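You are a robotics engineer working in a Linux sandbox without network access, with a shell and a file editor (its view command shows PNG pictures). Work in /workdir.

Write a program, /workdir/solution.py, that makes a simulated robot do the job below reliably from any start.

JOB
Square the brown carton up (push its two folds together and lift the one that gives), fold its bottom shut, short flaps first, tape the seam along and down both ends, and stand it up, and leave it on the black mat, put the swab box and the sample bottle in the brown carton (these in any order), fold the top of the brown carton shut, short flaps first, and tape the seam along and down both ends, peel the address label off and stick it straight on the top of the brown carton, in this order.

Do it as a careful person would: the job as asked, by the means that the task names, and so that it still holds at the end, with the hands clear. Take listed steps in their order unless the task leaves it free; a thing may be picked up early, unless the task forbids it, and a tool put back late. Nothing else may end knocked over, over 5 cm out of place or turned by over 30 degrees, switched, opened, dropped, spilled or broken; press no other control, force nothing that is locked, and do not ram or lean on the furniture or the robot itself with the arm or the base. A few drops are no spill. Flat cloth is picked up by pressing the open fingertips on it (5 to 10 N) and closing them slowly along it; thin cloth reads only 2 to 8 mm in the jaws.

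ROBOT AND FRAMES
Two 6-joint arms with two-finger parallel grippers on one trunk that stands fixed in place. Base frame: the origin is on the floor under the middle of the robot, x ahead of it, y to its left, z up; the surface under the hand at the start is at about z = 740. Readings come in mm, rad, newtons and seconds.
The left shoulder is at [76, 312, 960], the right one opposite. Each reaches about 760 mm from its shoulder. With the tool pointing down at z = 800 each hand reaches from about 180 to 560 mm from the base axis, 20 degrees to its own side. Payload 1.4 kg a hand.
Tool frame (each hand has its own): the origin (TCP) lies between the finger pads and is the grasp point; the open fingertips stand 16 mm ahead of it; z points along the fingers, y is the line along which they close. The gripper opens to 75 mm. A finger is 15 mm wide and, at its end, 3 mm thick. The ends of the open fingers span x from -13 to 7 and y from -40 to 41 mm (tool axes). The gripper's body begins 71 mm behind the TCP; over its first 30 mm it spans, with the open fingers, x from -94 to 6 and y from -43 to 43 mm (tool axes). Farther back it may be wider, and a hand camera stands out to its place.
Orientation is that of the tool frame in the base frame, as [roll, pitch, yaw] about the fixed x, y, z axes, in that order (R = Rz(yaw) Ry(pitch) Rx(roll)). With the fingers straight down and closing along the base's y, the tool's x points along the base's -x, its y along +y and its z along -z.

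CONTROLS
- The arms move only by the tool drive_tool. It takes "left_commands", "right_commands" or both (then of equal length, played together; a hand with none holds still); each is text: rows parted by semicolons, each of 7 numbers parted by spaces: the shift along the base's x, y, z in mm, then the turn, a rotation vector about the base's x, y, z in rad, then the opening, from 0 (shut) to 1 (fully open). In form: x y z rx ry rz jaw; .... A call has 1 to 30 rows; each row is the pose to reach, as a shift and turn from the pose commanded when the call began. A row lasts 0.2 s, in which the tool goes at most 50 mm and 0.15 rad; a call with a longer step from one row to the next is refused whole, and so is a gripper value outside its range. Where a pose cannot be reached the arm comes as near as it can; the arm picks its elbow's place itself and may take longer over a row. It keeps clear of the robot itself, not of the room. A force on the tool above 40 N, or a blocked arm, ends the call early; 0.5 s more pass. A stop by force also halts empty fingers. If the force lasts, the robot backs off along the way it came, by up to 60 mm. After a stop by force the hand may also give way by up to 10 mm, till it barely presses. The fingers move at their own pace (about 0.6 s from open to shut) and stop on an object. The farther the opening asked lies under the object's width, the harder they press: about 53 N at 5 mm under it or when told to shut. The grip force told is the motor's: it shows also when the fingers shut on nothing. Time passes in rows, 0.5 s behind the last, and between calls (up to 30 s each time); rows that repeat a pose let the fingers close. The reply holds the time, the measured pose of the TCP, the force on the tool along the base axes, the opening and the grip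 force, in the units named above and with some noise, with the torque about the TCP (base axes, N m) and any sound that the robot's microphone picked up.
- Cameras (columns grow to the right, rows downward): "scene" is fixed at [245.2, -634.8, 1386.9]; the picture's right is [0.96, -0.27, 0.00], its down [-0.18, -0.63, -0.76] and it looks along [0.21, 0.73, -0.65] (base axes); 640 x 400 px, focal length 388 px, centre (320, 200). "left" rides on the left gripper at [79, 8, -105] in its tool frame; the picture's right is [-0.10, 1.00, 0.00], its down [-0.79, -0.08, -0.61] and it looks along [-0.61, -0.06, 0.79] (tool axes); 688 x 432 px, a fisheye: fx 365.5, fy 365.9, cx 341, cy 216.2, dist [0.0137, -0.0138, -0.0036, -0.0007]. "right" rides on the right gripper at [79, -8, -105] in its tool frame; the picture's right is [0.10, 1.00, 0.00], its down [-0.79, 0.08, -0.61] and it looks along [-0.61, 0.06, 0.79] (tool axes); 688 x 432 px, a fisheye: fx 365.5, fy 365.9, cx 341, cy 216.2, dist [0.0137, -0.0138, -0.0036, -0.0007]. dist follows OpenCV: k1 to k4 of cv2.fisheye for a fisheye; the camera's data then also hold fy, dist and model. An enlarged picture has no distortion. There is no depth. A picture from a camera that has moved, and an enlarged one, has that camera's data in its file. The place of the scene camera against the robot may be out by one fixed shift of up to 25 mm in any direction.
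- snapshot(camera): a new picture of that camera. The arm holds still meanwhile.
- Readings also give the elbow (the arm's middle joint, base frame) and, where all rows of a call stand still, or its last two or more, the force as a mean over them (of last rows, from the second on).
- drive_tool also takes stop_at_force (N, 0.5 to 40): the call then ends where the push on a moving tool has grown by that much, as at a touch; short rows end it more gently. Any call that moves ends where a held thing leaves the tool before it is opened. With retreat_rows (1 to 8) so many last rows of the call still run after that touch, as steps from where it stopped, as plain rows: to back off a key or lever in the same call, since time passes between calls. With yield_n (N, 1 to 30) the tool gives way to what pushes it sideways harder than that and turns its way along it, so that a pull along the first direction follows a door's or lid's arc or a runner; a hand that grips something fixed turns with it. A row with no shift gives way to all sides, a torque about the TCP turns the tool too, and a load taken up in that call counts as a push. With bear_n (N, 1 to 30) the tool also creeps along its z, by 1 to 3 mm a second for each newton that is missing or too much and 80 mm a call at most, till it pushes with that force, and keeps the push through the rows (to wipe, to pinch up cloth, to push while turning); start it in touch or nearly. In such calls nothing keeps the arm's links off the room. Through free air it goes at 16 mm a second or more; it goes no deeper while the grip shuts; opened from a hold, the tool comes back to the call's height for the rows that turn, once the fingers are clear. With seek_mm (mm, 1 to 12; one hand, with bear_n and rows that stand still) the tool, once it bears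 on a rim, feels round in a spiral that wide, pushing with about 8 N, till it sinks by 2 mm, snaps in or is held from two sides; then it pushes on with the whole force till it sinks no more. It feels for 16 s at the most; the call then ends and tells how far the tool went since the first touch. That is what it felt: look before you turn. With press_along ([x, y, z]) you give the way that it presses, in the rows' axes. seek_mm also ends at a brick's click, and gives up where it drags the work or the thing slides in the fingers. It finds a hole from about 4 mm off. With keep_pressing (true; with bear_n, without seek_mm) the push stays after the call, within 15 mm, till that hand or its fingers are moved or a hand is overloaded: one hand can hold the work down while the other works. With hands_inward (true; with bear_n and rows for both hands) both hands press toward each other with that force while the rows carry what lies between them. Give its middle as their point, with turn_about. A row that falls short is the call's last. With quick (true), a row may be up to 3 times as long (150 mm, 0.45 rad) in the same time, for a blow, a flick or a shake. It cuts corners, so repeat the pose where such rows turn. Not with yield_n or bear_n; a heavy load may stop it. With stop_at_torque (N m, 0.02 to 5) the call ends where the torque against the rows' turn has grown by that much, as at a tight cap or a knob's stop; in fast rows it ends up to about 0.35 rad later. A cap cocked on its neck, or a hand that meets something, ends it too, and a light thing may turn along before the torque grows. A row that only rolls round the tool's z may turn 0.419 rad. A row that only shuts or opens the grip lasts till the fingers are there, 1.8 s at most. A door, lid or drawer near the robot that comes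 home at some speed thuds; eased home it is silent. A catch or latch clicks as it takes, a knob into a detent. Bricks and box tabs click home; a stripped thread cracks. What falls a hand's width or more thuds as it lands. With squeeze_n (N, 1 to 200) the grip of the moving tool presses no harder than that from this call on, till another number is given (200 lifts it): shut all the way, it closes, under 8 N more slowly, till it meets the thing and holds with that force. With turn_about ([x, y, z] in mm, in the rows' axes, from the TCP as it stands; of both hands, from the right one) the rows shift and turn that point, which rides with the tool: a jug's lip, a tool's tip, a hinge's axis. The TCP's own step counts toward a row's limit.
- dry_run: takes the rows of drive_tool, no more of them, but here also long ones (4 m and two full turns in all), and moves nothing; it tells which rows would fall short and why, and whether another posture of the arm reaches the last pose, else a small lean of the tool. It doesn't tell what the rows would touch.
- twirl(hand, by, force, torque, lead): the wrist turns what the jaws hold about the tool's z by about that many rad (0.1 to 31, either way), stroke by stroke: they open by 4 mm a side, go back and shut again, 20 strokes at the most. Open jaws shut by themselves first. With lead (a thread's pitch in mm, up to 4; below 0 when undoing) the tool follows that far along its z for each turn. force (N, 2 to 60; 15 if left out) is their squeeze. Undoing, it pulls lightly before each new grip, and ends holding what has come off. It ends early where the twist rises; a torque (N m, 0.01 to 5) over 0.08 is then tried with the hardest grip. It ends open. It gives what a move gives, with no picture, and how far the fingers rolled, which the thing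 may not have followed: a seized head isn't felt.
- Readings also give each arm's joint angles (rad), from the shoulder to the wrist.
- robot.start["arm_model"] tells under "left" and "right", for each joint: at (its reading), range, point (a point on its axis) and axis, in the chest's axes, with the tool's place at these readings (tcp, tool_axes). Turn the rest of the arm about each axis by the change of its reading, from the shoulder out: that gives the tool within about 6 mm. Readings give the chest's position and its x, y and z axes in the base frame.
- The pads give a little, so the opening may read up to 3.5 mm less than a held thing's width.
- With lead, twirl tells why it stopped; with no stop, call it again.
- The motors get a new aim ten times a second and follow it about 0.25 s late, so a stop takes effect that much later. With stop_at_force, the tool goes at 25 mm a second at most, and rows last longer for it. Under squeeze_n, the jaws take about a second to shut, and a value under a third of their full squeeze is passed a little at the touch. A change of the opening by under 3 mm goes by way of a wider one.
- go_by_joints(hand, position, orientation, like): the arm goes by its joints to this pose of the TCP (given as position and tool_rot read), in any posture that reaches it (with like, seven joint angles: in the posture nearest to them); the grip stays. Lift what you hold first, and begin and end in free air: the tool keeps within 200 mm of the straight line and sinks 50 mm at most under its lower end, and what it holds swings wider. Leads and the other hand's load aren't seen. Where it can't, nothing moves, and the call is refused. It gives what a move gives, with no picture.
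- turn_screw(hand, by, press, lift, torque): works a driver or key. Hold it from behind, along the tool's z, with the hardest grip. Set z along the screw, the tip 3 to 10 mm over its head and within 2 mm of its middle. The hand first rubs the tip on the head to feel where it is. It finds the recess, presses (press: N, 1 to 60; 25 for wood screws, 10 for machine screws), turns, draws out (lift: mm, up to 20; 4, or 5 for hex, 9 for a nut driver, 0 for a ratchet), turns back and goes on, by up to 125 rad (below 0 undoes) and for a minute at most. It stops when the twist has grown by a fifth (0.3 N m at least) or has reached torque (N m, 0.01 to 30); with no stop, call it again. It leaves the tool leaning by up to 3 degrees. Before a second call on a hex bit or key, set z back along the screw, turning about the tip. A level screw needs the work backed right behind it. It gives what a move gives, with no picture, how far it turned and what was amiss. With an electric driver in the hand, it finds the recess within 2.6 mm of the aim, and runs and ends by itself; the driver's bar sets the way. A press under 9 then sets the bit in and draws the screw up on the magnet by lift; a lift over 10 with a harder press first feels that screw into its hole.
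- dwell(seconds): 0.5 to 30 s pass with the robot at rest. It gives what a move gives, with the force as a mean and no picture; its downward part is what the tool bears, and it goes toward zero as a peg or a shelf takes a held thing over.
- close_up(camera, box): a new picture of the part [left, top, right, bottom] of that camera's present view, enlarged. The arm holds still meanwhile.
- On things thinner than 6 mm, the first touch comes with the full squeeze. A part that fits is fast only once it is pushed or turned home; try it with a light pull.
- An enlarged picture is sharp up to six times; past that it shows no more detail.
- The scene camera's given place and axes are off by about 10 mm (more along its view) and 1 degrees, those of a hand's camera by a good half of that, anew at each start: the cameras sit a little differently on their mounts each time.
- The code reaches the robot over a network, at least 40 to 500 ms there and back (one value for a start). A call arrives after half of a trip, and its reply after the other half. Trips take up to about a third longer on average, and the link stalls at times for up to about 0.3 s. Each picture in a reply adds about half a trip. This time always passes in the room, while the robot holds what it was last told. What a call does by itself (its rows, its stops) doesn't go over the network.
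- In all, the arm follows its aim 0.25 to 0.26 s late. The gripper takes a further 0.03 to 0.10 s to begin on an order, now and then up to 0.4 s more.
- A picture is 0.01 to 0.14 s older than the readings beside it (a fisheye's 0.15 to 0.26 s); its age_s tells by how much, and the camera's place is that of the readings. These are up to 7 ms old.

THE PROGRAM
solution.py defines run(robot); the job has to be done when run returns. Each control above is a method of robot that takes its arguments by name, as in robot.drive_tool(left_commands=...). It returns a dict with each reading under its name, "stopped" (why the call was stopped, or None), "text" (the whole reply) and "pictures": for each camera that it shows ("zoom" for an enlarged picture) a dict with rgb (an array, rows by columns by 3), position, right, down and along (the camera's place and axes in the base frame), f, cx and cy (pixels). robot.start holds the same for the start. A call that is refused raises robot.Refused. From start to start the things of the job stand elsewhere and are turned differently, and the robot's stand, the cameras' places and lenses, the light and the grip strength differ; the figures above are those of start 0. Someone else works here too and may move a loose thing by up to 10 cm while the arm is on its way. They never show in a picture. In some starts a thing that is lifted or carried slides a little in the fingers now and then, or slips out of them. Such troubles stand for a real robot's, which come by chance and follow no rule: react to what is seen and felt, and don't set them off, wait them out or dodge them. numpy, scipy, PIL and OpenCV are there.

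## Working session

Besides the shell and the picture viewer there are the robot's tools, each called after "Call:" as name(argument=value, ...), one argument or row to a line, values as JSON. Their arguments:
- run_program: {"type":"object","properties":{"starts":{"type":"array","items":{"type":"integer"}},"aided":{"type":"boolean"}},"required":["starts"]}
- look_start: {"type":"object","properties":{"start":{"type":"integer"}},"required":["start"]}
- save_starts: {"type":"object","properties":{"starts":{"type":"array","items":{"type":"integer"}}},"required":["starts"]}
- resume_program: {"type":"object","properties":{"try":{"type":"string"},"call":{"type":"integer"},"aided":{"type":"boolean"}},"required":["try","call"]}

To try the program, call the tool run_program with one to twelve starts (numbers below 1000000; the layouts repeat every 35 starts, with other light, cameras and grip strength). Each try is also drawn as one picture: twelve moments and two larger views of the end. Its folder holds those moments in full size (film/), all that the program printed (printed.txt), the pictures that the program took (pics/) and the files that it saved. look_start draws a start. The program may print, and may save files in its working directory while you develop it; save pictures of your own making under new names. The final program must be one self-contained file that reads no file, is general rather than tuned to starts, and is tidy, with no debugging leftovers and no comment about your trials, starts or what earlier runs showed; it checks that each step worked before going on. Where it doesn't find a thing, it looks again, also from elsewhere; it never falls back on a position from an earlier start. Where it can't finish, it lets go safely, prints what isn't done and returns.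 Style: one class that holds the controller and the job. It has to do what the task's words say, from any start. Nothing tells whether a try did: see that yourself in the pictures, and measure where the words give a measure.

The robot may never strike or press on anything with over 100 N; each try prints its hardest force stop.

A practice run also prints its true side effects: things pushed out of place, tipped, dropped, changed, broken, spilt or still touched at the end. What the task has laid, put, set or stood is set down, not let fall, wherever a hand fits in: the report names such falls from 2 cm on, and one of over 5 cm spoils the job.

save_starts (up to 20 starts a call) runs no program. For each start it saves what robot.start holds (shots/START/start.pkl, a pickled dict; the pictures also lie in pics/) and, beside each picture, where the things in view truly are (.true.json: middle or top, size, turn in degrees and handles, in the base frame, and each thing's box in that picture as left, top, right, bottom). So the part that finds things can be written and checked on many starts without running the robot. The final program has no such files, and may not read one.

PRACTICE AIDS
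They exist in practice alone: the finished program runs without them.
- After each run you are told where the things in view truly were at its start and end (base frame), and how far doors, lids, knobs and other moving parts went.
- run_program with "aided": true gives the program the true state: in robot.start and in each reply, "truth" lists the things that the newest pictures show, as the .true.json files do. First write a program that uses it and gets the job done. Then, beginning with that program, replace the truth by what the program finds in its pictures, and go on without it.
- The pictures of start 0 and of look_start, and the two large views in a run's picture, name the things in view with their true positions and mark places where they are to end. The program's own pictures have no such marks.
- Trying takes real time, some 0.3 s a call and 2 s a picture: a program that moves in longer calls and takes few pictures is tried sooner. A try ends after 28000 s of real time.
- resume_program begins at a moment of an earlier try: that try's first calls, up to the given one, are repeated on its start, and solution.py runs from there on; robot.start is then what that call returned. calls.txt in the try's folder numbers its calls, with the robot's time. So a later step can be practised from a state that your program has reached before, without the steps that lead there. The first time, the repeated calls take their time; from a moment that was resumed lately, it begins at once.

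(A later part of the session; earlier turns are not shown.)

```bash
cd /workdir; ls; wc -l src/*.py; cat src/a_base.py
```

```text
backup
build
cl
dev
last
logs
pics
res
runs
shots
solution.py
src
start0
view
   376 src/a_base.py
    87 src/b_things.py
   481 src/c_core.py
   103 src/d0_survey.py
   163 src/d1_square.py
   171 src/d2_pick.py
   124 src/d3_carry.py
   146 src/d4_fold.py
   124 src/d5_tape.py
   108 src/d6_load.py
   115 src/d7_label.py
   105 src/d9_work.py
     3 src/e_run.py
    34 src/hook.py
    90 src/z_dev.py
  2230 total
"""Squares, tapes, fills and labels a carton with two arms, guided by the hand cameras.

Lengths are in mm, angles in degrees and forces in N.  The arms' readings are off by some
degrees, so every picture also serves to calibrate them against the edges of the mat.  A place
is (x, y, yaw) on the table.  The carton is worked on with its seam along the base's y.
"""
from types import SimpleNamespace

import cv2
import numpy as np
from scipy.sparse.csgraph import dijkstra
from scipy.spatial.distance import cdist
from scipy.spatial.transform import Rotation

# ----------------------------------------------------------------------------- geometry

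X, Y, Z = np.eye(3)
ZERO = np.zeros(3)
DOWN = np.diag([-1.0, 1.0, -1.0])


def vec(*parts):
    return np.stack(np.broadcast_arrays(*parts), -1).astype(float)


def norm(v):
    return np.linalg.norm(v, axis=-1)


def unit(v):
    return v / (norm(v)[..., None] + 1e-12)


def sin(angle):
    return np.sin(np.radians(angle))


def cos(angle):
    return np.cos(np.radians(angle))


def atan(y, x):
    return np.degrees(np.arctan2(y, x))


def wrap(angle, period=360):
    return (angle + period / 2) % period - period / 2


def about(axis, angle):
    R = np.zeros(np.shape(angle) + (3, 3))
    i, j = (axis + 1) % 3, (axis + 2) % 3
    R[..., axis, axis] = 1
    R[..., i, i] = R[..., j, j] = cos(angle)
    R[..., j, i], R[..., i, j] = sin(angle), -sin(angle)
    return R


def rx(angle):
    return about(0, angle)


def ry(angle):
    return about(1, angle)


def rz(angle):
    return about(2, angle)


def spin(vector):
    return Rotation.from_rotvec(np.radians(vector)).as_matrix()


def spin_of(R):
    return np.degrees(Rotation.from_matrix(R).as_rotvec())


def back(R):
    return np.swapaxes(R, -1, -2)


def grid(*axes):
    return np.stack(np.meshgrid(*axes, indexing="ij"), -1).reshape(-1, len(axes)).astype(float)


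def at(place, point):
    """Where a point of a thing lies when the thing is at that place."""
    place = np.asarray(place, float)
    return place * (1, 1, 0) + (rz(place[..., 2]) @ np.asarray(point, float)[..., None])[..., 0]


def block(length, width, low, high, x=0.0, y=0.0):
    """Corners of a box: the lower ring, then the upper ring."""
    ring = [(x + a * length / 2, y + b * width / 2) for a, b in ((-1, -1), (1, -1), (1, 1), (-1, 1))]
    return np.array([(*corner, z) for z in (low, high) for corner in ring])


def drum(radius, low, high, x=0.0, y=0.0):
    ring = np.arange(0, 360, 30)
    return np.vstack([vec(x + 1.02 * radius * cos(ring), y + 1.02 * radius * sin(ring), z) for z in (low, high)])


def solid(place, corners):
    """The box round these corners, as an obstacle: centre, half sizes, axes."""
    low, high = corners.reshape(-1, 3).min(0), corners.reshape(-1, 3).max(0)
    return at(place, (low + high) / 2), (high - low) / 2, rz(place[2])


def box_gap(centres, radii, solids):
    """The least gap between a set of balls (last axis) and the solids."""
    gap = np.full(centres.shape[:-2], np.inf)
    for middle, half, axes in solids:
        out = np.abs((centres - middle) @ axes) - half
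        distance = norm(np.maximum(out, 0)) + np.minimum(out.max(-1), 0)
        gap = np.minimum(gap, (distance - radii).min(-1))
    return gap


def climb(score, centre, spread, rng, first=1200, rounds=11):
    """Maximises a score of many guesses at once, by a narrowing random search."""
    spread = np.asarray(spread, float)
    guesses = np.vstack([centre, centre + spread * rng.uniform(-1, 1, (first, len(spread)))])
    for step in 0.2 * 0.62 ** np.arange(rounds):
        best = guesses[np.argsort(-score(guesses))[:10]]
        moved = np.repeat(best, 10, axis=0) + step * spread * rng.normal(size=(100, len(spread)))
        guesses = np.vstack([best, moved])
    scores = score(guesses)
    return guesses[scores.argmax()], scores.max()


def slopes(function, x):
    value = function(x)
    return value, np.stack([(function(x + step) - value) / 0.01 for step in 0.01 * np.eye(len(x))], 1)


# ----------------------------------------------------------------------------- the arms

SIDES = {"left": 1, "right": -1}
OTHER = {"left": "right", "right": "left"}
LOWEST = np.array([-140.0, -88, 2, -88, -88, -118])
HIGHEST = np.array([140.0, 118, 175, 88, 88, 118])
STIFFNESS = np.array([300, 350, 350, 14, 13, 8]) * 1000 * np.pi / 180  # N mm a degree
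SWEEP = np.array([7, 7, 6, 4, 3, 2])  # about how far a degree of each joint moves the hand
UPPER_ARM, FOREARM, FOREARM_BEND, WRIST = 264.0, 252.2, 13.76, 74.0
FLANGE = vec(44, 0, 166.5)  # from the wrist's centre to the TCP
TIP = vec(1.5, 0, 16)  # the middle of the shut fingertips
CORNER = vec(7, 0, 16)  # their corner at the camera's side
APEXES = vec(6, (-39, 39), 14.5)  # the open fingertips' outermost corners, as the camera sees them
NO_FIX = np.zeros(18)  # a fix holds joint offsets, the foot's shift and turn, the camera's shift and turn
FIX_SPREAD = np.repeat([2.5, 3, 0.8, 6, 0.8], [6, 3, 3, 3, 3])
PLAY = np.repeat([1.0, 0.25], 3)  # what a fix cannot tell of a camera's pose


def forward(side, fix, q):
    """The tool's pose (p, R), the joints' origins and their axes."""
    a, b, c, d, e, f = np.moveaxis(q + fix[:6], -1, 0)
    swing = spin(fix[9:12]) @ rz(a)
    wrist = swing @ ry(b + c + d - 180)
    R = wrist @ rx(e) @ DOWN @ rz(f)
    foot = vec(60, 300 * side, 960) + fix[6:9] + 0 * swing[..., 0]
    shoulder = foot + 20 * swing[..., 0]
    elbow = shoulder + UPPER_ARM * (swing @ ry(b))[..., 2]
    knuckle = elbow + FOREARM * (swing @ ry(b + c - FOREARM_BEND))[..., 2]
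    centre = knuckle - WRIST * wrist[..., 2]
    axes = [swing[..., 2]] + [swing[..., 1]] * 3 + [wrist[..., 0], R[..., 2]]
    origins = [foot, shoulder, elbow, knuckle, centre, centre]
    return SimpleNamespace(p=centre + R @ FLANGE, R=R, origins=np.stack(origins, -2), axes=np.stack(axes, -2))


def inverse(side, fix, p, R):
    """The joint readings for a tool pose, and how many degrees they keep from their limits."""
    foot = spin(fix[9:12])
    centre = (p - R @ FLANGE - vec(60, 300 * side, 960) - fix[6:9]) @ foot
    a = atan(centre[..., 1], centre[..., 0])
    local = back(foot @ rz(a)) @ R
    e = np.degrees(np.arcsin(np.clip(local[..., 1, 2], -1, 1)))
    pitch = wrap(atan(-local[..., 0, 2], -local[..., 2, 2]) + 60) - 60
    roll = back(ry(pitch) @ rx(e) @ DOWN) @ local
    out = np.hypot(centre[..., 0], centre[..., 1]) - 20 + WRIST * sin(pitch)
    up = centre[..., 2] + WRIST * cos(pitch)
    fold = (out ** 2 + up ** 2 - UPPER_ARM ** 2 - FOREARM ** 2) / (2 * UPPER_ARM * FOREARM)
    bend = np.degrees(np.arccos(np.clip(fold, -1, 1)))
    b = atan(out, up) - atan(FOREARM * sin(bend), UPPER_ARM + FOREARM * cos(bend))
    c = bend + FOREARM_BEND
    q = vec(a, b, c, pitch + 180 - b - c, e, atan(roll[..., 1, 0], roll[..., 0, 0])) - fix[:6]
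    slack = np.minimum(q - LOWEST, HIGHEST - q).min(-1)
    return q, np.minimum(slack, 150 * (0.985 - fold))


def hand_balls(jaw):
    """Balls (x, y, z, radius) that fill the gripper and its camera, in the tool's frame."""
    fingers = ((13, -2, 5, 2.5), (0, -13, 4, 4), (-18, -27, 3, 5.5), (-36, -40, 0, 8), (-52, -70, -2, 11))
    balls = [(x, side * (37.5 * jaw + radius), z, radius)
             for side in (1, -1) for z, low, high, radius in fingers
             for x in np.linspace(low, high, 2 + (high - low > 25))]
    balls += [(x, y, -76, 17) for x in (-79, -54, -29, -4) for y in (-27, 0, 27)]
    balls += [(-40, 0, z, 30) for z in (-110, -145)] + [(-78, 0, -100, 16)]
    balls += [(x, 0, -125, 9) for x in (10, 35, 60)] + [(93, 0, -122, 18)]
    return np.array(balls, float)


def arm_balls(pose, held):
    """Centres and radii of balls that fill an arm in these poses, from the hand to the foot."""
    foot, shoulder, elbow, knuckle, centre = np.moveaxis(pose.origins[..., :5, :], -2, 0)
    links = ((centre, centre - 20 * pose.axes[..., 5, :], 34, 2), (knuckle, centre + 50 * pose.axes[..., 4, :], 34, 2),
             (elbow, knuckle, 40, 6), (shoulder, elbow, 42, 5), (foot - 50 * Z, shoulder, 50, 2))
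    centres = [pose.p[..., None, :] + held[:, :3] @ back(pose.R)]
    centres += [np.linspace(start, end, count, axis=-2) for start, end, _, count in links]
    radii = [held[:, 3]] + [np.full(count, radius) for _, _, radius, count in links]
    return np.concatenate(centres, -2), np.concatenate(radii)


def aim(p, R, jaw=None, force=ZERO, point=TIP):
    """A pose to go to: a point of the tool at p, where it presses with that force."""
    return SimpleNamespace(p=np.asarray(p, float), R=R, jaw=jaw, force=np.asarray(force, float), point=point)


def on(place, p, R, jaw=None, force=ZERO, point=TIP):
    """An aim given in the frame of a thing at that place."""
    return aim(at(place, p), rz(place[..., 2]) @ R, jaw, at(place * Z, force), point)


def shifted(target, by, jaw=None):
    return aim(target.p + by, target.R, target.jaw if jaw is None else jaw, ZERO, target.point)


def pressing(target, force):
    return aim(target.p, target.R, target.jaw, force, target.point)


def over(target, side, height, jaw=None):
    """The aim drawn back along the fingers; far from the shoulder, the hand also leans back toward it."""
    out = (target.p - vec(60, 300 * side, 0)) * (1, 1, 0)
    R = spin(np.cross(unit(out), Z) * height * np.clip((norm(out)[..., None] - 330) / 1000, 0, 0.2)) @ target.R
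    return aim(target.p - height * R[..., 2], R, target.jaw if jaw is None else jaw, ZERO, target.point)


def both(way):
    """The aims of both hands, from a function of the side."""
    return {hand: way(side) for hand, side in SIDES.items()}


def leaning(side, pitch, lean):
    """Fingers down, the hand pitched toward the robot and leaning to its own side."""
    return ry(-pitch) @ rx(-side * lean) @ DOWN


# ----------------------------------------------------------------------------- pictures

FOCAL, WIDTH, HEIGHT = 340.0, 1000, 620  # the pinhole camera that the fisheyes are redrawn as
MIDDLE = vec(WIDTH / 2, HEIGHT / 2)


def project(eye, points):
    local = (points - eye[0]) @ eye[1]
    return MIDDLE + FOCAL * local[..., :2] / np.maximum(local[..., 2:], 10)


def rays(pixels):
    return unit(np.concatenate([(pixels - MIDDLE) / FOCAL, np.ones_like(pixels[..., :1])], -1))


def nudged(eye, change):
    return eye[0] + change[:3], spin(change[3:]) @ eye[1]


def sample(image, pixels):
    pixels = pixels.astype(np.float32)
    return cv2.remap(image, pixels[..., 0], pixels[..., 1], cv2.INTER_LINEAR, borderMode=cv2.BORDER_REPLICATE)


def ramp(value, middle, width):
    return np.clip((value - middle) / width, -1, 1)


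def evidence(view, kind):
    """For each pixel, from -1 to 1, whether it shows that colour; 0 where it cannot tell."""
    red, yellow, light = view.tones.astype(np.float32)
    brown = np.minimum(ramp(red + yellow, 0.24, 0.1), ramp(red, 0.05, 0.06))
    gaudy = ramp(red + yellow, 0.8, 0.15)
    found = {
        "brown": lambda: np.minimum(brown, (1 - gaudy) / 2),
        "gaudy": lambda: np.maximum(np.minimum(gaudy, ramp(red, 0.2, 0.1)), np.minimum(brown, 0)),
        "green": lambda: np.minimum(ramp(-red, 0.3, 0.12), ramp(yellow, -0.12, 0.1)),
        "blue": lambda: np.minimum(ramp(-yellow, 0.42, 0.12), ramp(light, -1.5, 0.2)),
        "shaded blue": lambda: ramp(-yellow, 0.36, 0.12),
        "dark": lambda: np.minimum(ramp(-light, 0.42, 0.2), ramp(-light - 8 * (red + yellow), 1.25, 0.45))
        * (1 - brown) / 2,
        "white": lambda: np.minimum(ramp(light, -0.55, 0.25), ramp(-yellow, 0.012, 0.045)),
    }[kind]()
    return found * ~view.hidden


def cover(view, kind, outlines):
    """The evidence for a colour summed over silhouettes, each that of some prisms, given their corners' pixels."""
    if kind not in view.sums:
        view.sums[kind] = cv2.integral(evidence(view, kind), sdepth=cv2.CV_32F)
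    outlines = outlines.astype(np.float32) + 0.5
    count = outlines.shape[2] // 2
    ring, following = np.arange(count), (np.arange(count) + 1) % count
    starts = outlines[:, None, :, np.r_[ring, ring + count, ring]]
    spans = outlines[:, None, :, np.r_[following, following + count, ring + count]] - starts
    rows = outlines[..., 1]
    cuts = np.linspace(rows.min((1, 2)), rows.max((1, 2)), 33, axis=1, dtype=np.float32)[..., None]
    upper, lower = cuts[:, :-1], cuts[:, 1:]
    along = ((upper + lower)[..., None] / 2 - starts[..., 1]) / (spans[..., 1] + 1e-4)
    columns, crossed = starts[..., 0] + along * spans[..., 0], np.abs(along - 0.5) <= 0.5
    left = np.sort(np.where(crossed, columns, WIDTH).min(3).clip(-1, WIDTH), 2)
    right = np.sort(np.where(crossed.any(3), np.where(crossed, columns, -1).max(3), WIDTH).clip(-1, WIDTH), 2)
    left[..., 1:] = np.maximum(left[..., 1:], right[..., :-1])
    corners = ((right, lower, 1), (left, lower, -1), (right, upper, -1), (left, upper, 1))
    return sum(sign * sample(view.sums[kind], vec(x, y.clip(-1, HEIGHT)).reshape(len(x), -1, 2))
               for x, y, sign in corners).sum(1)


def match(views, shape, places):
    """How well a shape, a list of (colour, corners, weight), fits the pictures at each place."""
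    return sum(weight * cover(view, kind, project(view.eye, at(places[:, None, None], corners)))
               for view in views for kind, corners, weight in shape)


def fill(views, shape, place):
    """The mean share of a shape's parts that shows their colours, and the share of the first that is in sight."""
    counts = np.zeros((len(shape), 4))
    for view in views:
        taken = view.hidden
        for count, (kind, corners, _) in zip(counts, shape):
            pixels = project(view.eye, at(place, corners.reshape(-1, 3)))
            hull = cv2.convexHull(pixels.clip(-3000, 3000).astype(np.int32))
            within = cv2.fillConvexPoly(np.zeros((HEIGHT, WIDTH), np.uint8), hull, 1) > 0
            values = evidence(view, kind)[within & ~taken]
            count += (values > 0).sum(), (values < 0).sum() + (values == 0).sum() / 5, len(values), cv2.contourArea(hull)
            taken = taken | within
    right, wrong, seen, whole = counts.T
    return (right / (right + wrong + 1)).mean(), seen[0] / (whole[0] + 1)


def rim(length, width, z):
    """Points along the edges of a rectangle, and the edges' outward normals."""
    corners = block(length, width, z, z)[:4]
    spans = np.roll(corners, -1, 0) - corners
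    steps = np.linspace(0.03, 0.97, 36)[:, None, None]
    return (corners + steps * spans).reshape(-1, 3), np.tile(unit(np.cross(spans, Z)), (36, 1))


def find_edges(view, eye, points, normals, kind, reach):
    """Seeks a colour's edge near these points; gives which were found, and their planes through the camera."""
    pixels = project(eye, points)
    along = unit(project(eye, points + np.cross(Z, normals)) - pixels)
    across = along[:, ::-1] * (1, -1)
    across *= np.sign(((project(eye, points + normals) - pixels) * across).sum(1))[:, None]
    offsets = np.arange(-reach - 5, reach + 6)
    line = (pixels[:, None] + offsets[:, None] * across[:, None]).clip(-1, WIDTH)
    colour = sample(evidence(view, kind), line)
    windows = np.lib.stride_tricks.sliding_window_view(colour, 11, axis=1)
    step = np.minimum(windows[..., :3].mean(2), -windows[..., -3:].mean(2))
    sharp = windows[..., :5].mean(2) - windows[..., 6:].mean(2)
    best = np.argmax((step + sharp) * (1 - 0.3 * np.abs(offsets[5:-5]) / reach), 1)
    found = step[np.arange(len(best)), best] > 0.45
    pixels = pixels + across * (best - reach)[:, None]
    line = (pixels[:, None] + np.arange(-4, 4.1, 0.5)[:, None] * across[:, None]).clip(-1, WIDTH)
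    profile = sample(view.rgb, line).astype(float)
    outside = profile[:, -3:].mean(1, keepdims=True)
    contrast = profile[:, :3].mean(1, keepdims=True) - outside
    inside = ((profile - outside) * contrast).sum(2) / ((contrast ** 2).sum(2) + 1e-6)
    pixels = pixels + across * (inside.clip(0, 1).sum(1) / 2 - 4.25)[:, None]
    return found, unit(np.cross(rays(pixels), rays(pixels + along)))


def misfit(eye, points, planes):
    """By about how many pixels the points miss their planes."""
    local = ((points - eye[0])[..., None, :] @ eye[1])[..., 0, :]
    return FOCAL * (unit(local) * planes).sum(-1)
```

```bash
cd /workdir; cat src/b_things.py src/c_core.py
```

```text
# ----------------------------------------------------------------------------- the things

TABLE, MAT_TOP = 740.0, 742.0
MAT_SIZE, FLAT_SIZE = (290, 390), (241, 342)
RIMS = {"mat": (*rim(*MAT_SIZE, MAT_TOP), "dark", 1.2), "flat": (*rim(*FLAT_SIZE, 751), "brown", 3.5)}
PLATFORM = solid(ZERO, block(336, 880, 800, 868))
FURNITURE = {  # round the mat
    "rack": block(600, 600, 0, 2000, 355, 680),
    "leaflet": block(300, 500, TABLE, 1010, 370, 0),
    "wall": block(300, 3000, 0, 2000, 520, 0),
    "towel": block(190, 400, TABLE, 798, -25, -615),
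    "clutter": block(300, 300, TABLE, 800, 220, -650),
}
END, SIDE, BOARD, FLAP = 103.5, 73.5, 3.5, 70.0  # the carton's half length, half width, board and flaps
BOTTOM, TOP = 916.0, 848.0  # the height of its shut flaps when it stands upside down, and upright
TALL, SHUT = (block(2 * SIDE, 2 * END, MAT_TOP, top) for top in (BOTTOM, TOP))
LYING = block(174, 2 * END, MAT_TOP, 889)
LABEL_SIZE, FEEDER_EDGE = (114, 76), -33


def flapped(top, angles):
    """The standing carton's body and its upper flaps (near, far, left, right), bent in by these angles."""
    parts = [block(2 * SIDE, 2 * END, MAT_TOP, top - 1)]
    for angle, out, far, half in zip(angles, (-X, X, Y, -Y), (71.5, 71.5, 101.5, 101.5), (END, END, 70, 70)):
        plate = block(BOARD, 2 * half, 0, FLAP) @ back(rz(atan(out[1], out[0])) @ ry(-angle))
        parts.append(plate + far * out + (top - 2) * Z)
    return np.array(parts)


SHAPES = {
    "flat": [("brown", block(*FLAT_SIZE, 745, 751), 1)],
    "box": [("green", block(105, 45, TABLE, 780), 1)],
    "bottle": [("blue", drum(19, 798, 814), 1)],
    "gun": [("gaudy", block(120, 22, 755, 783, -93, -17), 1), ("gaudy", drum(55, 745, 795, 37, 7.5), 1)],
    "label": [("white", block(*LABEL_SIZE, 815, 815), 1), ("dark", block(118, 120, TABLE, 814, 26), 1),
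              ("dark", block(*LABEL_SIZE, 815, 815), -2)],
}
HAUNTS = {  # the hand that handles a thing, and the middle and spread of its places round the mat
    "gun": ("right", (50, -320, 0), (170, 130, 180)),
    "box": ("left", (0, 240, 0), (230, 160, 90)),
    "bottle": ("left", (20, 210, 0), (250, 190, 0)),
    "label": ("left", (130, 270, 0), (130, 110, 50)),
}
BULK = {
    "label": [block(118, 120, TABLE, 816, 26), block(*LABEL_SIZE, 811, 816)],
    "box": [SHAPES["box"][0][1]],
    "bottle": [drum(23, TABLE, 814)],
    "gun": [block(130, 24, TABLE, 785, -88, -17), block(112, 112, TABLE, 798, 37, 7.5),
            block(65, 48, TABLE, 798, 122, -40)],
}
BALLS = {  # balls that fill the things that are carried
    "gun": np.array([(x, -17, 769, 17) for x in range(-140, -30, 20)] + [(105, -30, 769, 22)]
                    + [(37 + 30 * cos(a), 7.5 + 30 * sin(a), 769, 30) for a in range(0, 360, 45)]
                    + [(141, -50, z, 12.5) for z in (754, 769, 784)] + [(125, -30, z, 7) for z in (749, 769, 789)]),
    "box": grid((-32, 0, 32), [0], [760], [29]),
    "bottle": grid([0], [0], (764, 792), [28]),
}
GRIPS = {  # the fingers' least opening before the grip, their squeeze, and the widths that they may then read
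    "gun": (0.7, 200, (15, 27)), "box": (0.8, 25, (36, 54)), "bottle": (0.75, 25, (32, 41)),
}
SQUARING_HANDS = (0, 0, 30, 28), (-40, 0, 16, 16), (40, 25, 35, 30)  # liked, least and most
HANDLES = {"box": (12, 775), "bottle": (0, 816)}  # the box is held off centre, to lie clear of the right flap
BY_THE_BUTT = vec(-75, -17, 766), DOWN  # the two grips on the gun's handle
BY_THE_NECK = vec(-52, -17, 766), rz(180) @ DOWN
GUN_WEIGHT, GUN_BALANCE = 4.3, vec(10, -5, 769)
ROLLER, ROLLER_RADIUS = (vec(141, -50, 769) - BY_THE_NECK[0]) @ BY_THE_NECK[1], 12.5  # in the tool's frame


def lying_tube(angle):
    """Corners of the carton opened by that angle, about the middle of the long wall that it lies on."""
    lean, rise = 140 * cos(angle), 140 * sin(angle) + 2 * BOARD
    ring = ((-END, 0 * rise), (END, 0 * rise), (END - lean, rise), (-END - lean, rise))
    return np.stack([vec(x, y, MAT_TOP + z) for x in (-120.5, 120.5) for y, z in ring], -2)


def standing_tube(angle):
    """Corners of the same when it stands on its top flaps, about its middle."""
    return np.stack([vec(x * sin(angle), y - x * cos(angle), z)
                     for x, y, z in block(2 * SIDE, 2 * END, MAT_TOP, 983)], -2)


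def pinch(place, side, point, pitch, off=0, force=0):
    """A shut hand on an end wall of the carton, which it touches with one corner only, so that the carton can pivot."""
    R = leaning(side, pitch, 38) @ rz(-20 * side)
    return on(place, point + side * (END + off) * Y, R, 0, -side * force * Y, CORNER)


class Packer:
    """The controller of both arms, and the job."""

    def __init__(self, robot):
        self.robot = robot
        self.rng = np.random.default_rng(0)
        self.arms = {hand: SimpleNamespace(side=side, fix=NO_FIX, jaw=1.0, weight=0.0, balance=ZERO,
                                           held=None, cargo=np.zeros((0, 4)), colours=[], visited=[], apexes=None)
                     for hand, side in SIDES.items()}
        self.places = {}  # where each thing was last seen
        self.homes = {}  # where it was first picked up
        self.solids = {}  # what the arms keep clear of
        self.sightings = []  # edges of known outlines in pictures, for the calibration
        self.sighted_flat = None  # where the flat carton lay in them
        self.views = []  # the latest pictures of the carton
        self.stage = None  # where the gun lies between its uses
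        self.taped = None  # the height of the seam that has got its tape last
        self.read(robot.start)
        for hand, arm in self.arms.items():
            self.rest(hand)
            picture = robot.start["pictures"][hand]
            p, R = arm.sent
            axes = Rotation.from_matrix(np.c_[picture["right"], picture["down"], picture["along"]]).as_matrix()
            arm.mount = (picture["position"] - p) @ R, R.T @ axes
            lens = [[picture["f"], 0, picture["cx"]], [0, picture["fy"], picture["cy"]], [0, 0, 1]]
            pinhole = [[FOCAL, 0, MIDDLE[0]], [0, FOCAL, MIDDLE[1]], [0, 0, 1]]
            arm.lens = cv2.fisheye.initUndistortRectifyMap(
                np.array(lens), np.array(picture["dist"], float), np.eye(3), np.array(pinhole), (WIDTH, HEIGHT),
                cv2.CV_32FC1)

    # ------------------------------------------------------------------------- moving

    def call(self, control, **arguments):
        reply = getattr(self.robot, control)(**arguments)
        if "left_tool_rot" in reply:
            self.read(reply)
        return reply

    def read(self, reply):
        self.reply = {key: value for key, value in reply.items() if key != "pictures"}
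        for hand, arm in self.arms.items():
            R = Rotation.from_euler("xyz", reply[hand + "_tool_rot"]).as_matrix()
            arm.q = inverse(arm.side, NO_FIX, np.array(reply[hand + "_position"]), R)[0]
            arm.width = reply[hand + "_width"]

    def rest(self, hand):
        """Takes the arm's measured pose as the commanded one."""
        arm = self.arms[hand]
        pose = forward(arm.side, NO_FIX, arm.q)
        arm.sent, arm.ordered, arm.goal, arm.force, arm.bias = (pose.p, pose.R), arm.q, arm.q, ZERO, np.zeros(6)

    def pose(self, hand, q=None):
        arm = self.arms[hand]
        return forward(arm.side, arm.fix, arm.q if q is None else q)

    def where(self, hand, point=TIP):
        pose = self.pose(hand)
        return pose.p + pose.R @ point

    def joints(self, hand, target):
        arm = self.arms[hand]
        return inverse(arm.side, arm.fix, target.p - target.R @ target.point, target.R)

    def order(self, hand, q, force=ZERO, point=TIP):
        """What the soft joints must be told so as to stand at q, bear their load and press with that force."""
        arm, pose = self.arms[hand], self.pose(hand, q)
        torque = 0
        for push, spot in ((force, point), (arm.weight * Z, arm.balance)):
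            lever = (pose.p + pose.R @ spot)[..., None, :] - pose.origins
            torque = torque + (np.cross(pose.axes, lever) * push[..., None, :]).sum(-1)
        return np.clip(q + torque / STIFFNESS + arm.bias, LOWEST + 0.7, HIGHEST - 0.7)

    def drive(self, orders, jaws, hold=0, **options):
        """Plays lists of joint orders and openings, with rows between where a step would be too long."""
        marks = {hand: np.c_[np.vstack([self.arms[hand].ordered, q]), np.r_[self.arms[hand].jaw, jaws[hand]]]
                 for hand, q in orders.items()}
        counts = 1
        for hand, mark in marks.items():
            pose = forward(SIDES[hand], NO_FIX, np.linspace(mark[:-1, :6], mark[1:, :6], 9))
            turns = norm(spin_of((pose.R[1:] @ back(pose.R[:-1])).reshape(-1, 3, 3))).reshape(8, -1)
            steps = np.maximum(norm(np.diff(pose.p, axis=0)) / 44, turns / 7.8).max(0) * 8
            counts = np.maximum(counts, np.ceil(steps).astype(int))
        times = np.concatenate([k + np.arange(1, n + 1) / n for k, n in enumerate(counts)] + [[len(counts)] * hold])
        heard = ""
        while len(times):
            rows = {hand: vec(*(np.interp(times[:30], np.arange(len(mark)), column) for column in mark.T))
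                    for hand, mark in marks.items()}
            poses = {hand: forward(SIDES[hand], NO_FIX, row[:, :6]) for hand, row in rows.items()}
            turns = {hand: np.radians(spin_of(pose.R @ self.arms[hand].sent[1].T)) for hand, pose in poses.items()}
            count = min(np.argmax(np.r_[norm(turn) > 2.4, True]) for turn in turns.values())
            for hand, pose in poses.items():
                arm = self.arms[hand]
                table = np.c_[pose.p - arm.sent[0], turns[hand], rows[hand][:, 6]][:count]
                options[hand + "_commands"] = ";".join(" ".join("%.5f" % x for x in row) for row in table)
            reply = self.call("drive_tool", **options)
            for hand, pose in poses.items():
                arm = self.arms[hand]
                arm.sent = pose.p[count - 1], pose.R[count - 1]
                arm.ordered, arm.jaw = rows[hand][count - 1, :6], rows[hand][count - 1, 6]
            if reply["stopped"] or "out of reach" in reply["text"]:
                for hand in marks:
                    self.rest(hand)
                raise RuntimeError("a move was cut short: %s" % (reply["stopped"] or "out of reach"))
            heard += "".join(line for line in reply["text"].splitlines() if line.startswith("heard"))
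            times = times[count:]
        return heard

    def move(self, speed=30, hold=0, **ways):
        """Moves the hands in straight lines through their aims, at so many mm a row."""
        ways = {hand: way if isinstance(way, list) else [way] for hand, way in ways.items()}
        orders, jaws = {hand: [] for hand in ways}, {hand: [self.arms[hand].jaw] for hand in ways}
        state = {hand: (self.arms[hand].goal, self.arms[hand].force) for hand in ways}
        for leg in range(max(map(len, ways.values()))):
            spans, count = {}, 1
            for hand, way in ways.items():
                target, pose = way[min(leg, len(way) - 1)], self.pose(hand, state[hand][0])
                shift, turn = target.p - pose.p - pose.R @ target.point, spin_of(target.R @ pose.R.T)
                spans[hand] = target, shift, turn
                count = max(count, norm(shift) / speed, norm(turn) / 6, norm(target.force - state[hand][1]) / 6)
            to_go = np.linspace(1, 0, int(np.ceil(count)) + 1)[1:, None]
            for hand, (target, shift, turn) in spans.items():
                q, slack = self.joints(hand, aim(target.p - to_go * shift, spin(-to_go * turn) @ target.R,
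                                                 point=target.point))
                if slack.min() < -1:
                    raise RuntimeError("the %s hand cannot reach %s" % (hand, target.p.round()))
                force = target.force + to_go * (state[hand][1] - target.force)
                orders[hand] += list(self.order(hand, q, force, target.point))
                jaw = jaws[hand][-1] if target.jaw is None else target.jaw
                jaws[hand] += list(jaw + to_go[:, 0] * (jaws[hand][-1] - jaw))
                state[hand] = q[-1], target.force
        for hand in ways:
            self.arms[hand].goal, self.arms[hand].force = state[hand]
        return self.drive(orders, {hand: jaw[1:] for hand, jaw in jaws.items()}, hold)

    def lag(self, hand, point=TIP):
        """From where the point of the tool is to where it should be."""
        goal = self.pose(hand, self.arms[hand].goal)
        return goal.p + goal.R @ point - self.where(hand, point)

    def trim(self, hand, point=TIP, touching=None, gain=0.8):
        """Makes the next orders allow for the lag, except along the direction of a touch."""
        arm = self.arms[hand]
        if touching is None:
            arm.bias = arm.bias + gain * (arm.goal - arm.q)
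        else:
            lag, goal = self.lag(hand, point), self.pose(hand, arm.goal)
            lag = lag - touching * (lag @ touching)
            arm.bias = arm.bias + gain * (inverse(arm.side, arm.fix, goal.p + lag, goal.R)[0] - arm.goal)

    def reach(self, speed=20, within=1.5, **targets):
        """Moves through free air and corrects until the hands are there."""
        for _ in range(4):
            self.move(speed, 1, **targets)
            if all(norm(self.lag(hand, target.point)) < within for hand, target in targets.items()):
                return
            for hand in targets:
                self.trim(hand)

    def grip(self, hand, jaw, squeeze=200):
        """Only opens or shuts the fingers; gives the opening in mm."""
        def drive():
            self.drive({hand: [self.arms[hand].ordered]}, {hand: [jaw]}, 5 if jaw == 0 else 2, squeeze_n=squeeze)

        if not self.attempt(drive):
            drive()
        return self.arms[hand].width

    # ------------------------------------------------------------------------- planning

    def balls(self, hand, q=None, jaw=None):
        arm = self.arms[hand]
        return arm_balls(self.pose(hand, q), np.vstack([arm.cargo, hand_balls(arm.jaw if jaw is None else jaw)]))

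    def obstacles(self, ignore=()):
        return [box for name, boxes in self.solids.items() if name not in ignore for box in boxes]

    def room(self, hand, q, jaw=None, ignore=()):
        """The gap between the arm in these postures and the table, the things and the other arm."""
        centres, radii = self.balls(hand, q, jaw)
        if "fingers" in ignore:
            count = len(self.arms[hand].cargo)
            centres, radii = centres[..., count:, :], radii[count:]
        gap = box_gap(centres[..., :-2, :], radii[:-2], [PLATFORM, *self.obstacles(ignore)])
        bulky = radii > (9 if "fingers" in ignore else 0)
        gap = np.minimum(gap, (centres[..., 2] - radii)[..., bulky].min(-1) - MAT_TOP)
        if "arm" not in ignore:
            others, sizes = self.balls(OTHER[hand])
< truncated lines 275-305 >
...in(1))
                    if (self.room(hand, q, jaw) < needed).any():
                        cost[i, j] = cost[j, i] = np.inf
                        break
                    checked.add((i, j))
            else:
                return nodes[path[1:]]
        return None

    def travel(self, hand, goal, jaw=None, hints=(), hold=0):
        """Takes one arm round all obstacles to a posture or an aim."""
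        arm = self.arms[hand]
        if isinstance(goal, SimpleNamespace):
            jaw, (goal, slack) = goal.jaw, self.joints(hand, goal)
            if slack < 0:
                raise RuntimeError("the %s hand cannot reach its next pose" % hand)
        jaw = arm.jaw if jaw is None else jaw
        if arm.held and jaw > 0:
            raise RuntimeError("the %s hand is not free" % hand)
        for wide in (22, 22, 14, 8, 3):
            path = self.route(hand, goal, max(jaw, arm.width / 75), hints, wide)
            if path is not None:
                break
        else:
            raise RuntimeError("the %s hand finds no free way" % hand)
        marks = np.vstack([arm.goal, path])
        path = np.vstack([np.linspace(a, b, 2 + int(np.abs(b - a).max() / 25))[1:] for a, b in zip(marks, path)])
        arm.goal, arm.force, arm.bias = goal, ZERO, np.zeros(6)
        self.drive({hand: self.order(hand, path)}, {hand: [jaw] * len(path)}, hold)
        return marks

    def park(self, hand):
        """Draws the arm back to its own side, above the robot's platform."""
        posture = vec(10 * SIDES[hand], -22, 118, 74, 0, 0)
        if (self.arms[hand].goal != posture).any():
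            self.travel(hand, posture)

    def bring(self, **targets):
        """Takes both hands to their aims, one after the other."""
        for hand, other in (("left", "right"), ("right", "left")):
            if self.room(hand, self.joints(hand, targets[hand])[0], ignore=[*self.solids, "fingers"]) > 15:
                self.travel(hand, targets[hand])
                self.travel(other, targets[other])
                return
        self.park("right")
        self.travel("left", targets["left"])
        self.travel("right", targets["right"])

    def leeway(self, ways, ignore=(), other_arm=False, work=()):
        """For each variant of the hands' aims: the least of the room round the arms and thrice the joints' slack.

        The work is solids that only the fingers may come near.
        """
        worst = np.inf
        for hand, way in ways.items():
            for target in way:
                q, slack = self.joints(hand, target)
                room = self.room(hand, q, target.jaw, ["fingers", *ignore] + ["arm"] * (not other_arm))
                worst = np.minimum(worst, np.minimum(3 * slack, room))
                if work:
                    centres, radii = self.balls(hand, q, target.jaw)
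                    worst = np.minimum(worst, box_gap(centres[..., radii > 8, :], radii[radii > 8], work))
        return worst

    def apart(self, aims):
        """The gap between the two arms at these aims."""
        (left, left_radii), (right, right_radii) = (self.balls(hand, self.joints(hand, aims[hand])[0], 0)
                                                    for hand in SIDES)
        squares = (left ** 2).sum(-1)[..., None] + (right ** 2).sum(-1)[..., None, :] - 2 * left @ back(right)
        return (np.sqrt(np.abs(squares)) - left_radii[:, None] - right_radii).min((-1, -2))

    def choose(self, leeway, liked, low, high, enough=25):
        """Of a plan's settings within bounds, those with enough leeway that lie nearest to the liked ones."""
        liked, low, high = (np.array(values, float) for values in (liked, low, high))

        def score(settings):
            inside = settings.clip(low, high)
            cost = (((settings - liked) / (high - low + 1e-6)) ** 2).sum(1)
            return np.minimum(leeway(*inside.T), enough) - 12 * cost

        best = climb(score, (low + high) / 2, (high - low) / 2, self.rng, 500, 7)[0].clip(low, high)
        return best, float(leeway(*best[:, None])[0])

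    # ------------------------------------------------------------------------- seeing

    def eye(self, hand, q, fix=None):
        """The pose of a hand's camera."""
        arm = self.arms[hand]
        fix = arm.fix if fix is None else fix
        pose, (p, R) = forward(arm.side, fix, q), nudged(arm.mount, fix[12:])
        return pose.p + pose.R @ p, pose.R @ R

    def develop(self, hand, picture):
        """Redraws a picture without distortion, in colours taken against the table's, with the arms masked."""
        arm = self.arms[hand]
        rgb = cv2.remap(np.asarray(picture["rgb"], np.float32), *arm.lens, cv2.INTER_LINEAR, borderValue=(-999,) * 3)
        outside = rgb[..., 0] < 0
        rgb = np.maximum(rgb, 0)
        tone = np.log(cv2.GaussianBlur(rgb, (0, 0), 0.9) + 2)
        tones = np.stack([tone[..., 0] - tone[..., 1], tone[..., 1] - tone[..., 2], tone.mean(2)])
        own = np.zeros((HEIGHT, WIDTH), np.uint8)
        parts = [[(x, side * (arm.width / 2 + out), z) for z, ends, thick in sections for x in ends for out in (0, thick)]
                 for side in (1, -1)
                 for sections in (((17, (-6, 8), 3), (-10, (-25, 8), 7)), ((-10, (-25, 8), 7), (-58, (-60, 4), 27)))]
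        for part in parts + [grid((-94, 6), (-50, 50), (-61, -63))]:
            pixels = project(nudged(arm.mount, arm.fix[12:]), np.array(part, float))
            cv2.fillConvexPoly(own, cv2.convexHull(pixels.astype(np.int32)), 1)
        grey = np.median(tones[:, (own > 0) & ~outside][:, ::7], 1)
        few = tones[:, ~outside][:, ::23]
        pale = (np.abs(few[0] + few[1] - grey[0] - grey[1] - 0.08) < 0.13) & (few[2] > np.percentile(few[2], 72))
        if pale.mean() > 0.03:
            arm.colours.append(np.median(few[:, pale], 1))
        tones -= np.median(arm.colours or [grey + (0.02, 0.08, 1.2)], 0)[:, None, None]
        hidden = cv2.dilate(own | outside, np.ones((9, 9) if arm.apexes is not None else (27, 27), np.uint8))
        eye = self.eye(hand, arm.q)
        centres, radii = self.balls(OTHER[hand])
        for pixel, centre, radius in zip(project(eye, centres), (centres - eye[0]) @ eye[1], radii):
            if centre[2] > 0.35 * norm(centre):
                size = FOCAL * (radius + 10) * norm(centre) / centre[2] ** 2
                cv2.circle(hidden, (int(pixel[0]), int(pixel[1])), int(size), 1, -1)
        return SimpleNamespace(hand=hand, q=arm.q, eye=eye, rgb=rgb.round().astype(np.uint8),
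                               tones=tones.astype(np.float16), hidden=hidden > 0, sums={})

    def register(self, view, names, reaches=(10, 5, 3), spread=(4, 1)):
        """Fits a picture's camera pose to the edges of the mat or the flat carton, and notes them."""
        change, spread = np.zeros(6), np.repeat(spread, 3)
        for reach in reaches:
            parts = []
            for name in names:
                points, normals, kind, noise = RIMS[name]
                place = self.places[name]
                found, planes = find_edges(view, nudged(view.eye, change), at(place, points),
                                           normals @ rz(place[2]).T, kind, reach)
                count = found.sum()
                parts.append((points[found], at(place, points[found]), planes[found], np.full(count, noise),
                              np.full(count, name == "flat")))
            points, spots, planes, noise, on_flat = (np.concatenate(column) for column in zip(*parts))
            if len(points) < 20:
                return False
            for _ in range(4):
                miss, slope = slopes(lambda x: misfit(nudged(view.eye, x), spots, planes) / noise, change)
                weighted = slope.T / (1 + (miss / (0.22 * reach)) ** 2)
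                change = change - np.linalg.solve(weighted @ slope + np.diag(spread ** -2.0),
                                                  weighted @ miss + change / spread ** 2)
        good = np.flatnonzero(np.abs(miss) < 0.9)
        if len(good) < max(20, 0.6 * len(miss)):
            return False
        view.eye = nudged(view.eye, change)
        keep = self.rng.permutation(good)[:48]
        play = slope[keep] * PLAY
        whiten = np.linalg.inv(np.linalg.cholesky(np.eye(len(keep)) + play @ play.T)) / noise[keep]
        self.sightings.append(SimpleNamespace(hand=view.hand, q=view.q, points=points[keep], planes=planes[keep],
                                              on_flat=on_flat[keep], whiten=whiten))
        return True

    def calibrate(self, flat_place):
        """Fits both arms' fixes and the mat's place to all sightings; gives the place of the sighted flat carton."""
        hands = list(self.arms)
        groups = [[s for s in self.sightings if s.hand == hand] for hand in hands]
        sizes = [len(s.points) for group in groups for s in group]

        def misses(x):
            parts, tips = [], []
            for hand, group, fix in zip(hands, groups, x[:36].reshape(2, 18)):
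                if group:
                    eyes = zip(*self.eye(hand, np.array([s.q for s in group]), fix))
                    on_mat, on_flat = (rz(x[k + 2]).T for k in (36, 39))
                    for s, (p, R) in zip(group, eyes):
                        spots = np.where(s.on_flat[:, None], s.points @ on_flat + (x[39], x[40], 0),
                                         s.points @ on_mat + (x[36], x[37], 0))
                        parts.append(s.whiten @ (FOCAL * (unit((spots - p) @ R) * s.planes).sum(1)))
                arm = self.arms[hand]
                if arm.apexes is not None:
                    tips.append((project(nudged(arm.mount, fix[12:]), APEXES) - arm.apexes).ravel())
            return np.concatenate(parts + tips + [x[:36] / np.tile(FIX_SPREAD, 2), [x[38] / 2]])

        x = np.r_[self.arms["left"].fix, self.arms["right"].fix, self.places["mat"], flat_place]
        for _ in range(4):
            miss, slope = slopes(misses, x)
            errors = np.array([(part ** 2).sum() for part in np.split(miss, np.cumsum(sizes))[:-1]])
            weights = np.ones(len(miss))
            weights[:sum(sizes)] = np.repeat(1 / (1 + errors / max(30, 3 * np.median(errors))), sizes)
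            weighted = slope.T * weights
            step = np.linalg.solve(weighted @ slope + 1e-6 * np.eye(len(x)), weighted @ miss)
            x = x - step
            if np.abs(step).max() < 0.3:
                break
        self.arms["left"].fix, self.arms["right"].fix, self.places["mat"] = x[:18], x[18:36], x[36:39]
        return x[39:]

    def snap(self, hand):
        return self.develop(hand, self.call("snapshot", camera=hand)["pictures"][hand])

    def vantage(self, hand, target, distance, steep, inward, novelty):
        """A posture from which the camera has a free sight of the target, not far off and not used before."""
        arm, count = self.arms[hand], 4000
        facing = rz(-arm.side * self.rng.uniform(*inward, count)) @ ry(self.rng.uniform(*steep, count) - 90) @ DOWN
        eyes = target - facing[..., 2] * self.rng.uniform(*distance, (count, 1))
        R = facing @ rz(self.rng.uniform(-180, 180, count)) @ ry(22)
        q, slack = inverse(arm.side, arm.fix, eyes - R @ arm.mount[0], R)
        usable = (slack > 6) & (np.abs(q[:, 4]) < 65)
        q, eyes = q[usable], eyes[usable]
        cost = norm((q - arm.q) * SWEEP)
        if arm.visited:
            cost -= novelty * cdist(q, arm.visited).min(1).clip(0, 60)
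        others, sizes = self.balls(OTHER[hand])
        screens = [box for box in self.obstacles() if box_gap(target[None], 25, [box]) > 0]
        for batch in np.array_split(np.argsort(cost), 1 + len(cost) // 50):
            sight = np.linspace(eyes[batch], np.broadcast_to(target, (len(batch), 3)), 12, axis=1)[:, :-1]
            past_arm = (cdist(sight.reshape(-1, 3), others) - sizes).min(1).reshape(-1, 11) - np.linspace(20, 90, 11)
            free = (self.room(hand, q[batch], 1) > 30) & (past_arm.min(1) > 0)
            free &= box_gap(sight, 15, screens) > 0
            if free.any():
                arm.visited.append(q[batch[free.argmax()]])
                return arm.visited[-1]
        return None

    def peer(self, hand, target, distance=(290, 400), steep=(50, 88), inward=(-180, 180), novelty=6):
        """Goes where the target can be seen and takes a picture; inward is the heading toward the other arm's side."""
        for ease in (0, 0, 0.3, 1, 2):
            goal = self.vantage(hand, target, distance + vec(0, 80 * ease), (steep + ease * vec(-10, 12)).clip(30, 88),
                                inward + ease * vec(-40, 40), novelty)
            if goal is not None:
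                self.travel(hand, goal, 1, hold=1)
                return self.snap(hand)
            self.park(OTHER[hand])
        raise RuntimeError("the %s camera finds no free view" % hand)

    def look(self, hand, target, **options):
        """A picture of the target whose camera pose is fitted to the mat, which also refines the calibration."""
        view = self.peer(hand, target, **options)
        if self.register(view, ["mat"]):
            self.sighted_flat = self.calibrate(self.sighted_flat)
        return view

    def fit(self, views, shape, near, spread, first=1200, doubt=0):
        """The place near another where a shape fits the pictures best, and its score, less so much doubt a mm."""
        best = climb(lambda places: match(views, shape, places) / (1 + doubt * norm((places - near)[:, :2])),
                     np.asarray(near, float), spread, self.rng, first)
        for view in views:
            view.sums.clear()
        return best

    def note(self, name, place, corners=None):
        """Remembers where a thing is, also as an obstacle."""
        self.places[name] = place
        self.solids[name] = [solid(place, part) for part in (BULK[name] if corners is None else [corners])]

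    def find_apexes(self, hand, views):
        """Finds the open fingertips in the pictures: they are what stays dark in all."""
        arm = self.arms[hand]
        light = np.max([np.tensordot(vec(2, 2, 1), view.tones, 1) for view in views], 0)
        apexes = []
        for column, row in project(arm.mount, APEXES).astype(int):
            patch = cv2.resize(light[row - 30:row + 50, column - 40:column + 40], None, fx=4, fy=4)
            dark = np.percentile(patch[240:], 15)
            parts = cv2.connectedComponents((patch < dark + 0.55).astype(np.uint8))[1]
            rows, columns = np.nonzero(parts == np.bincount(parts[-1], minlength=2)[1:].argmax() + 1)
            if not len(rows) or rows.min() < 8 or (rows < rows.min() + 40).sum() > 2000:
                return
            apexes.append((column - 40.4 + columns[rows < rows.min() + 6].mean() / 4, row - 30.4 + rows.min() / 4))
        if (np.abs(np.diff(apexes - project(arm.mount, APEXES), axis=0)) < (20, 7)).all():
            arm.apexes = np.array(apexes)
```

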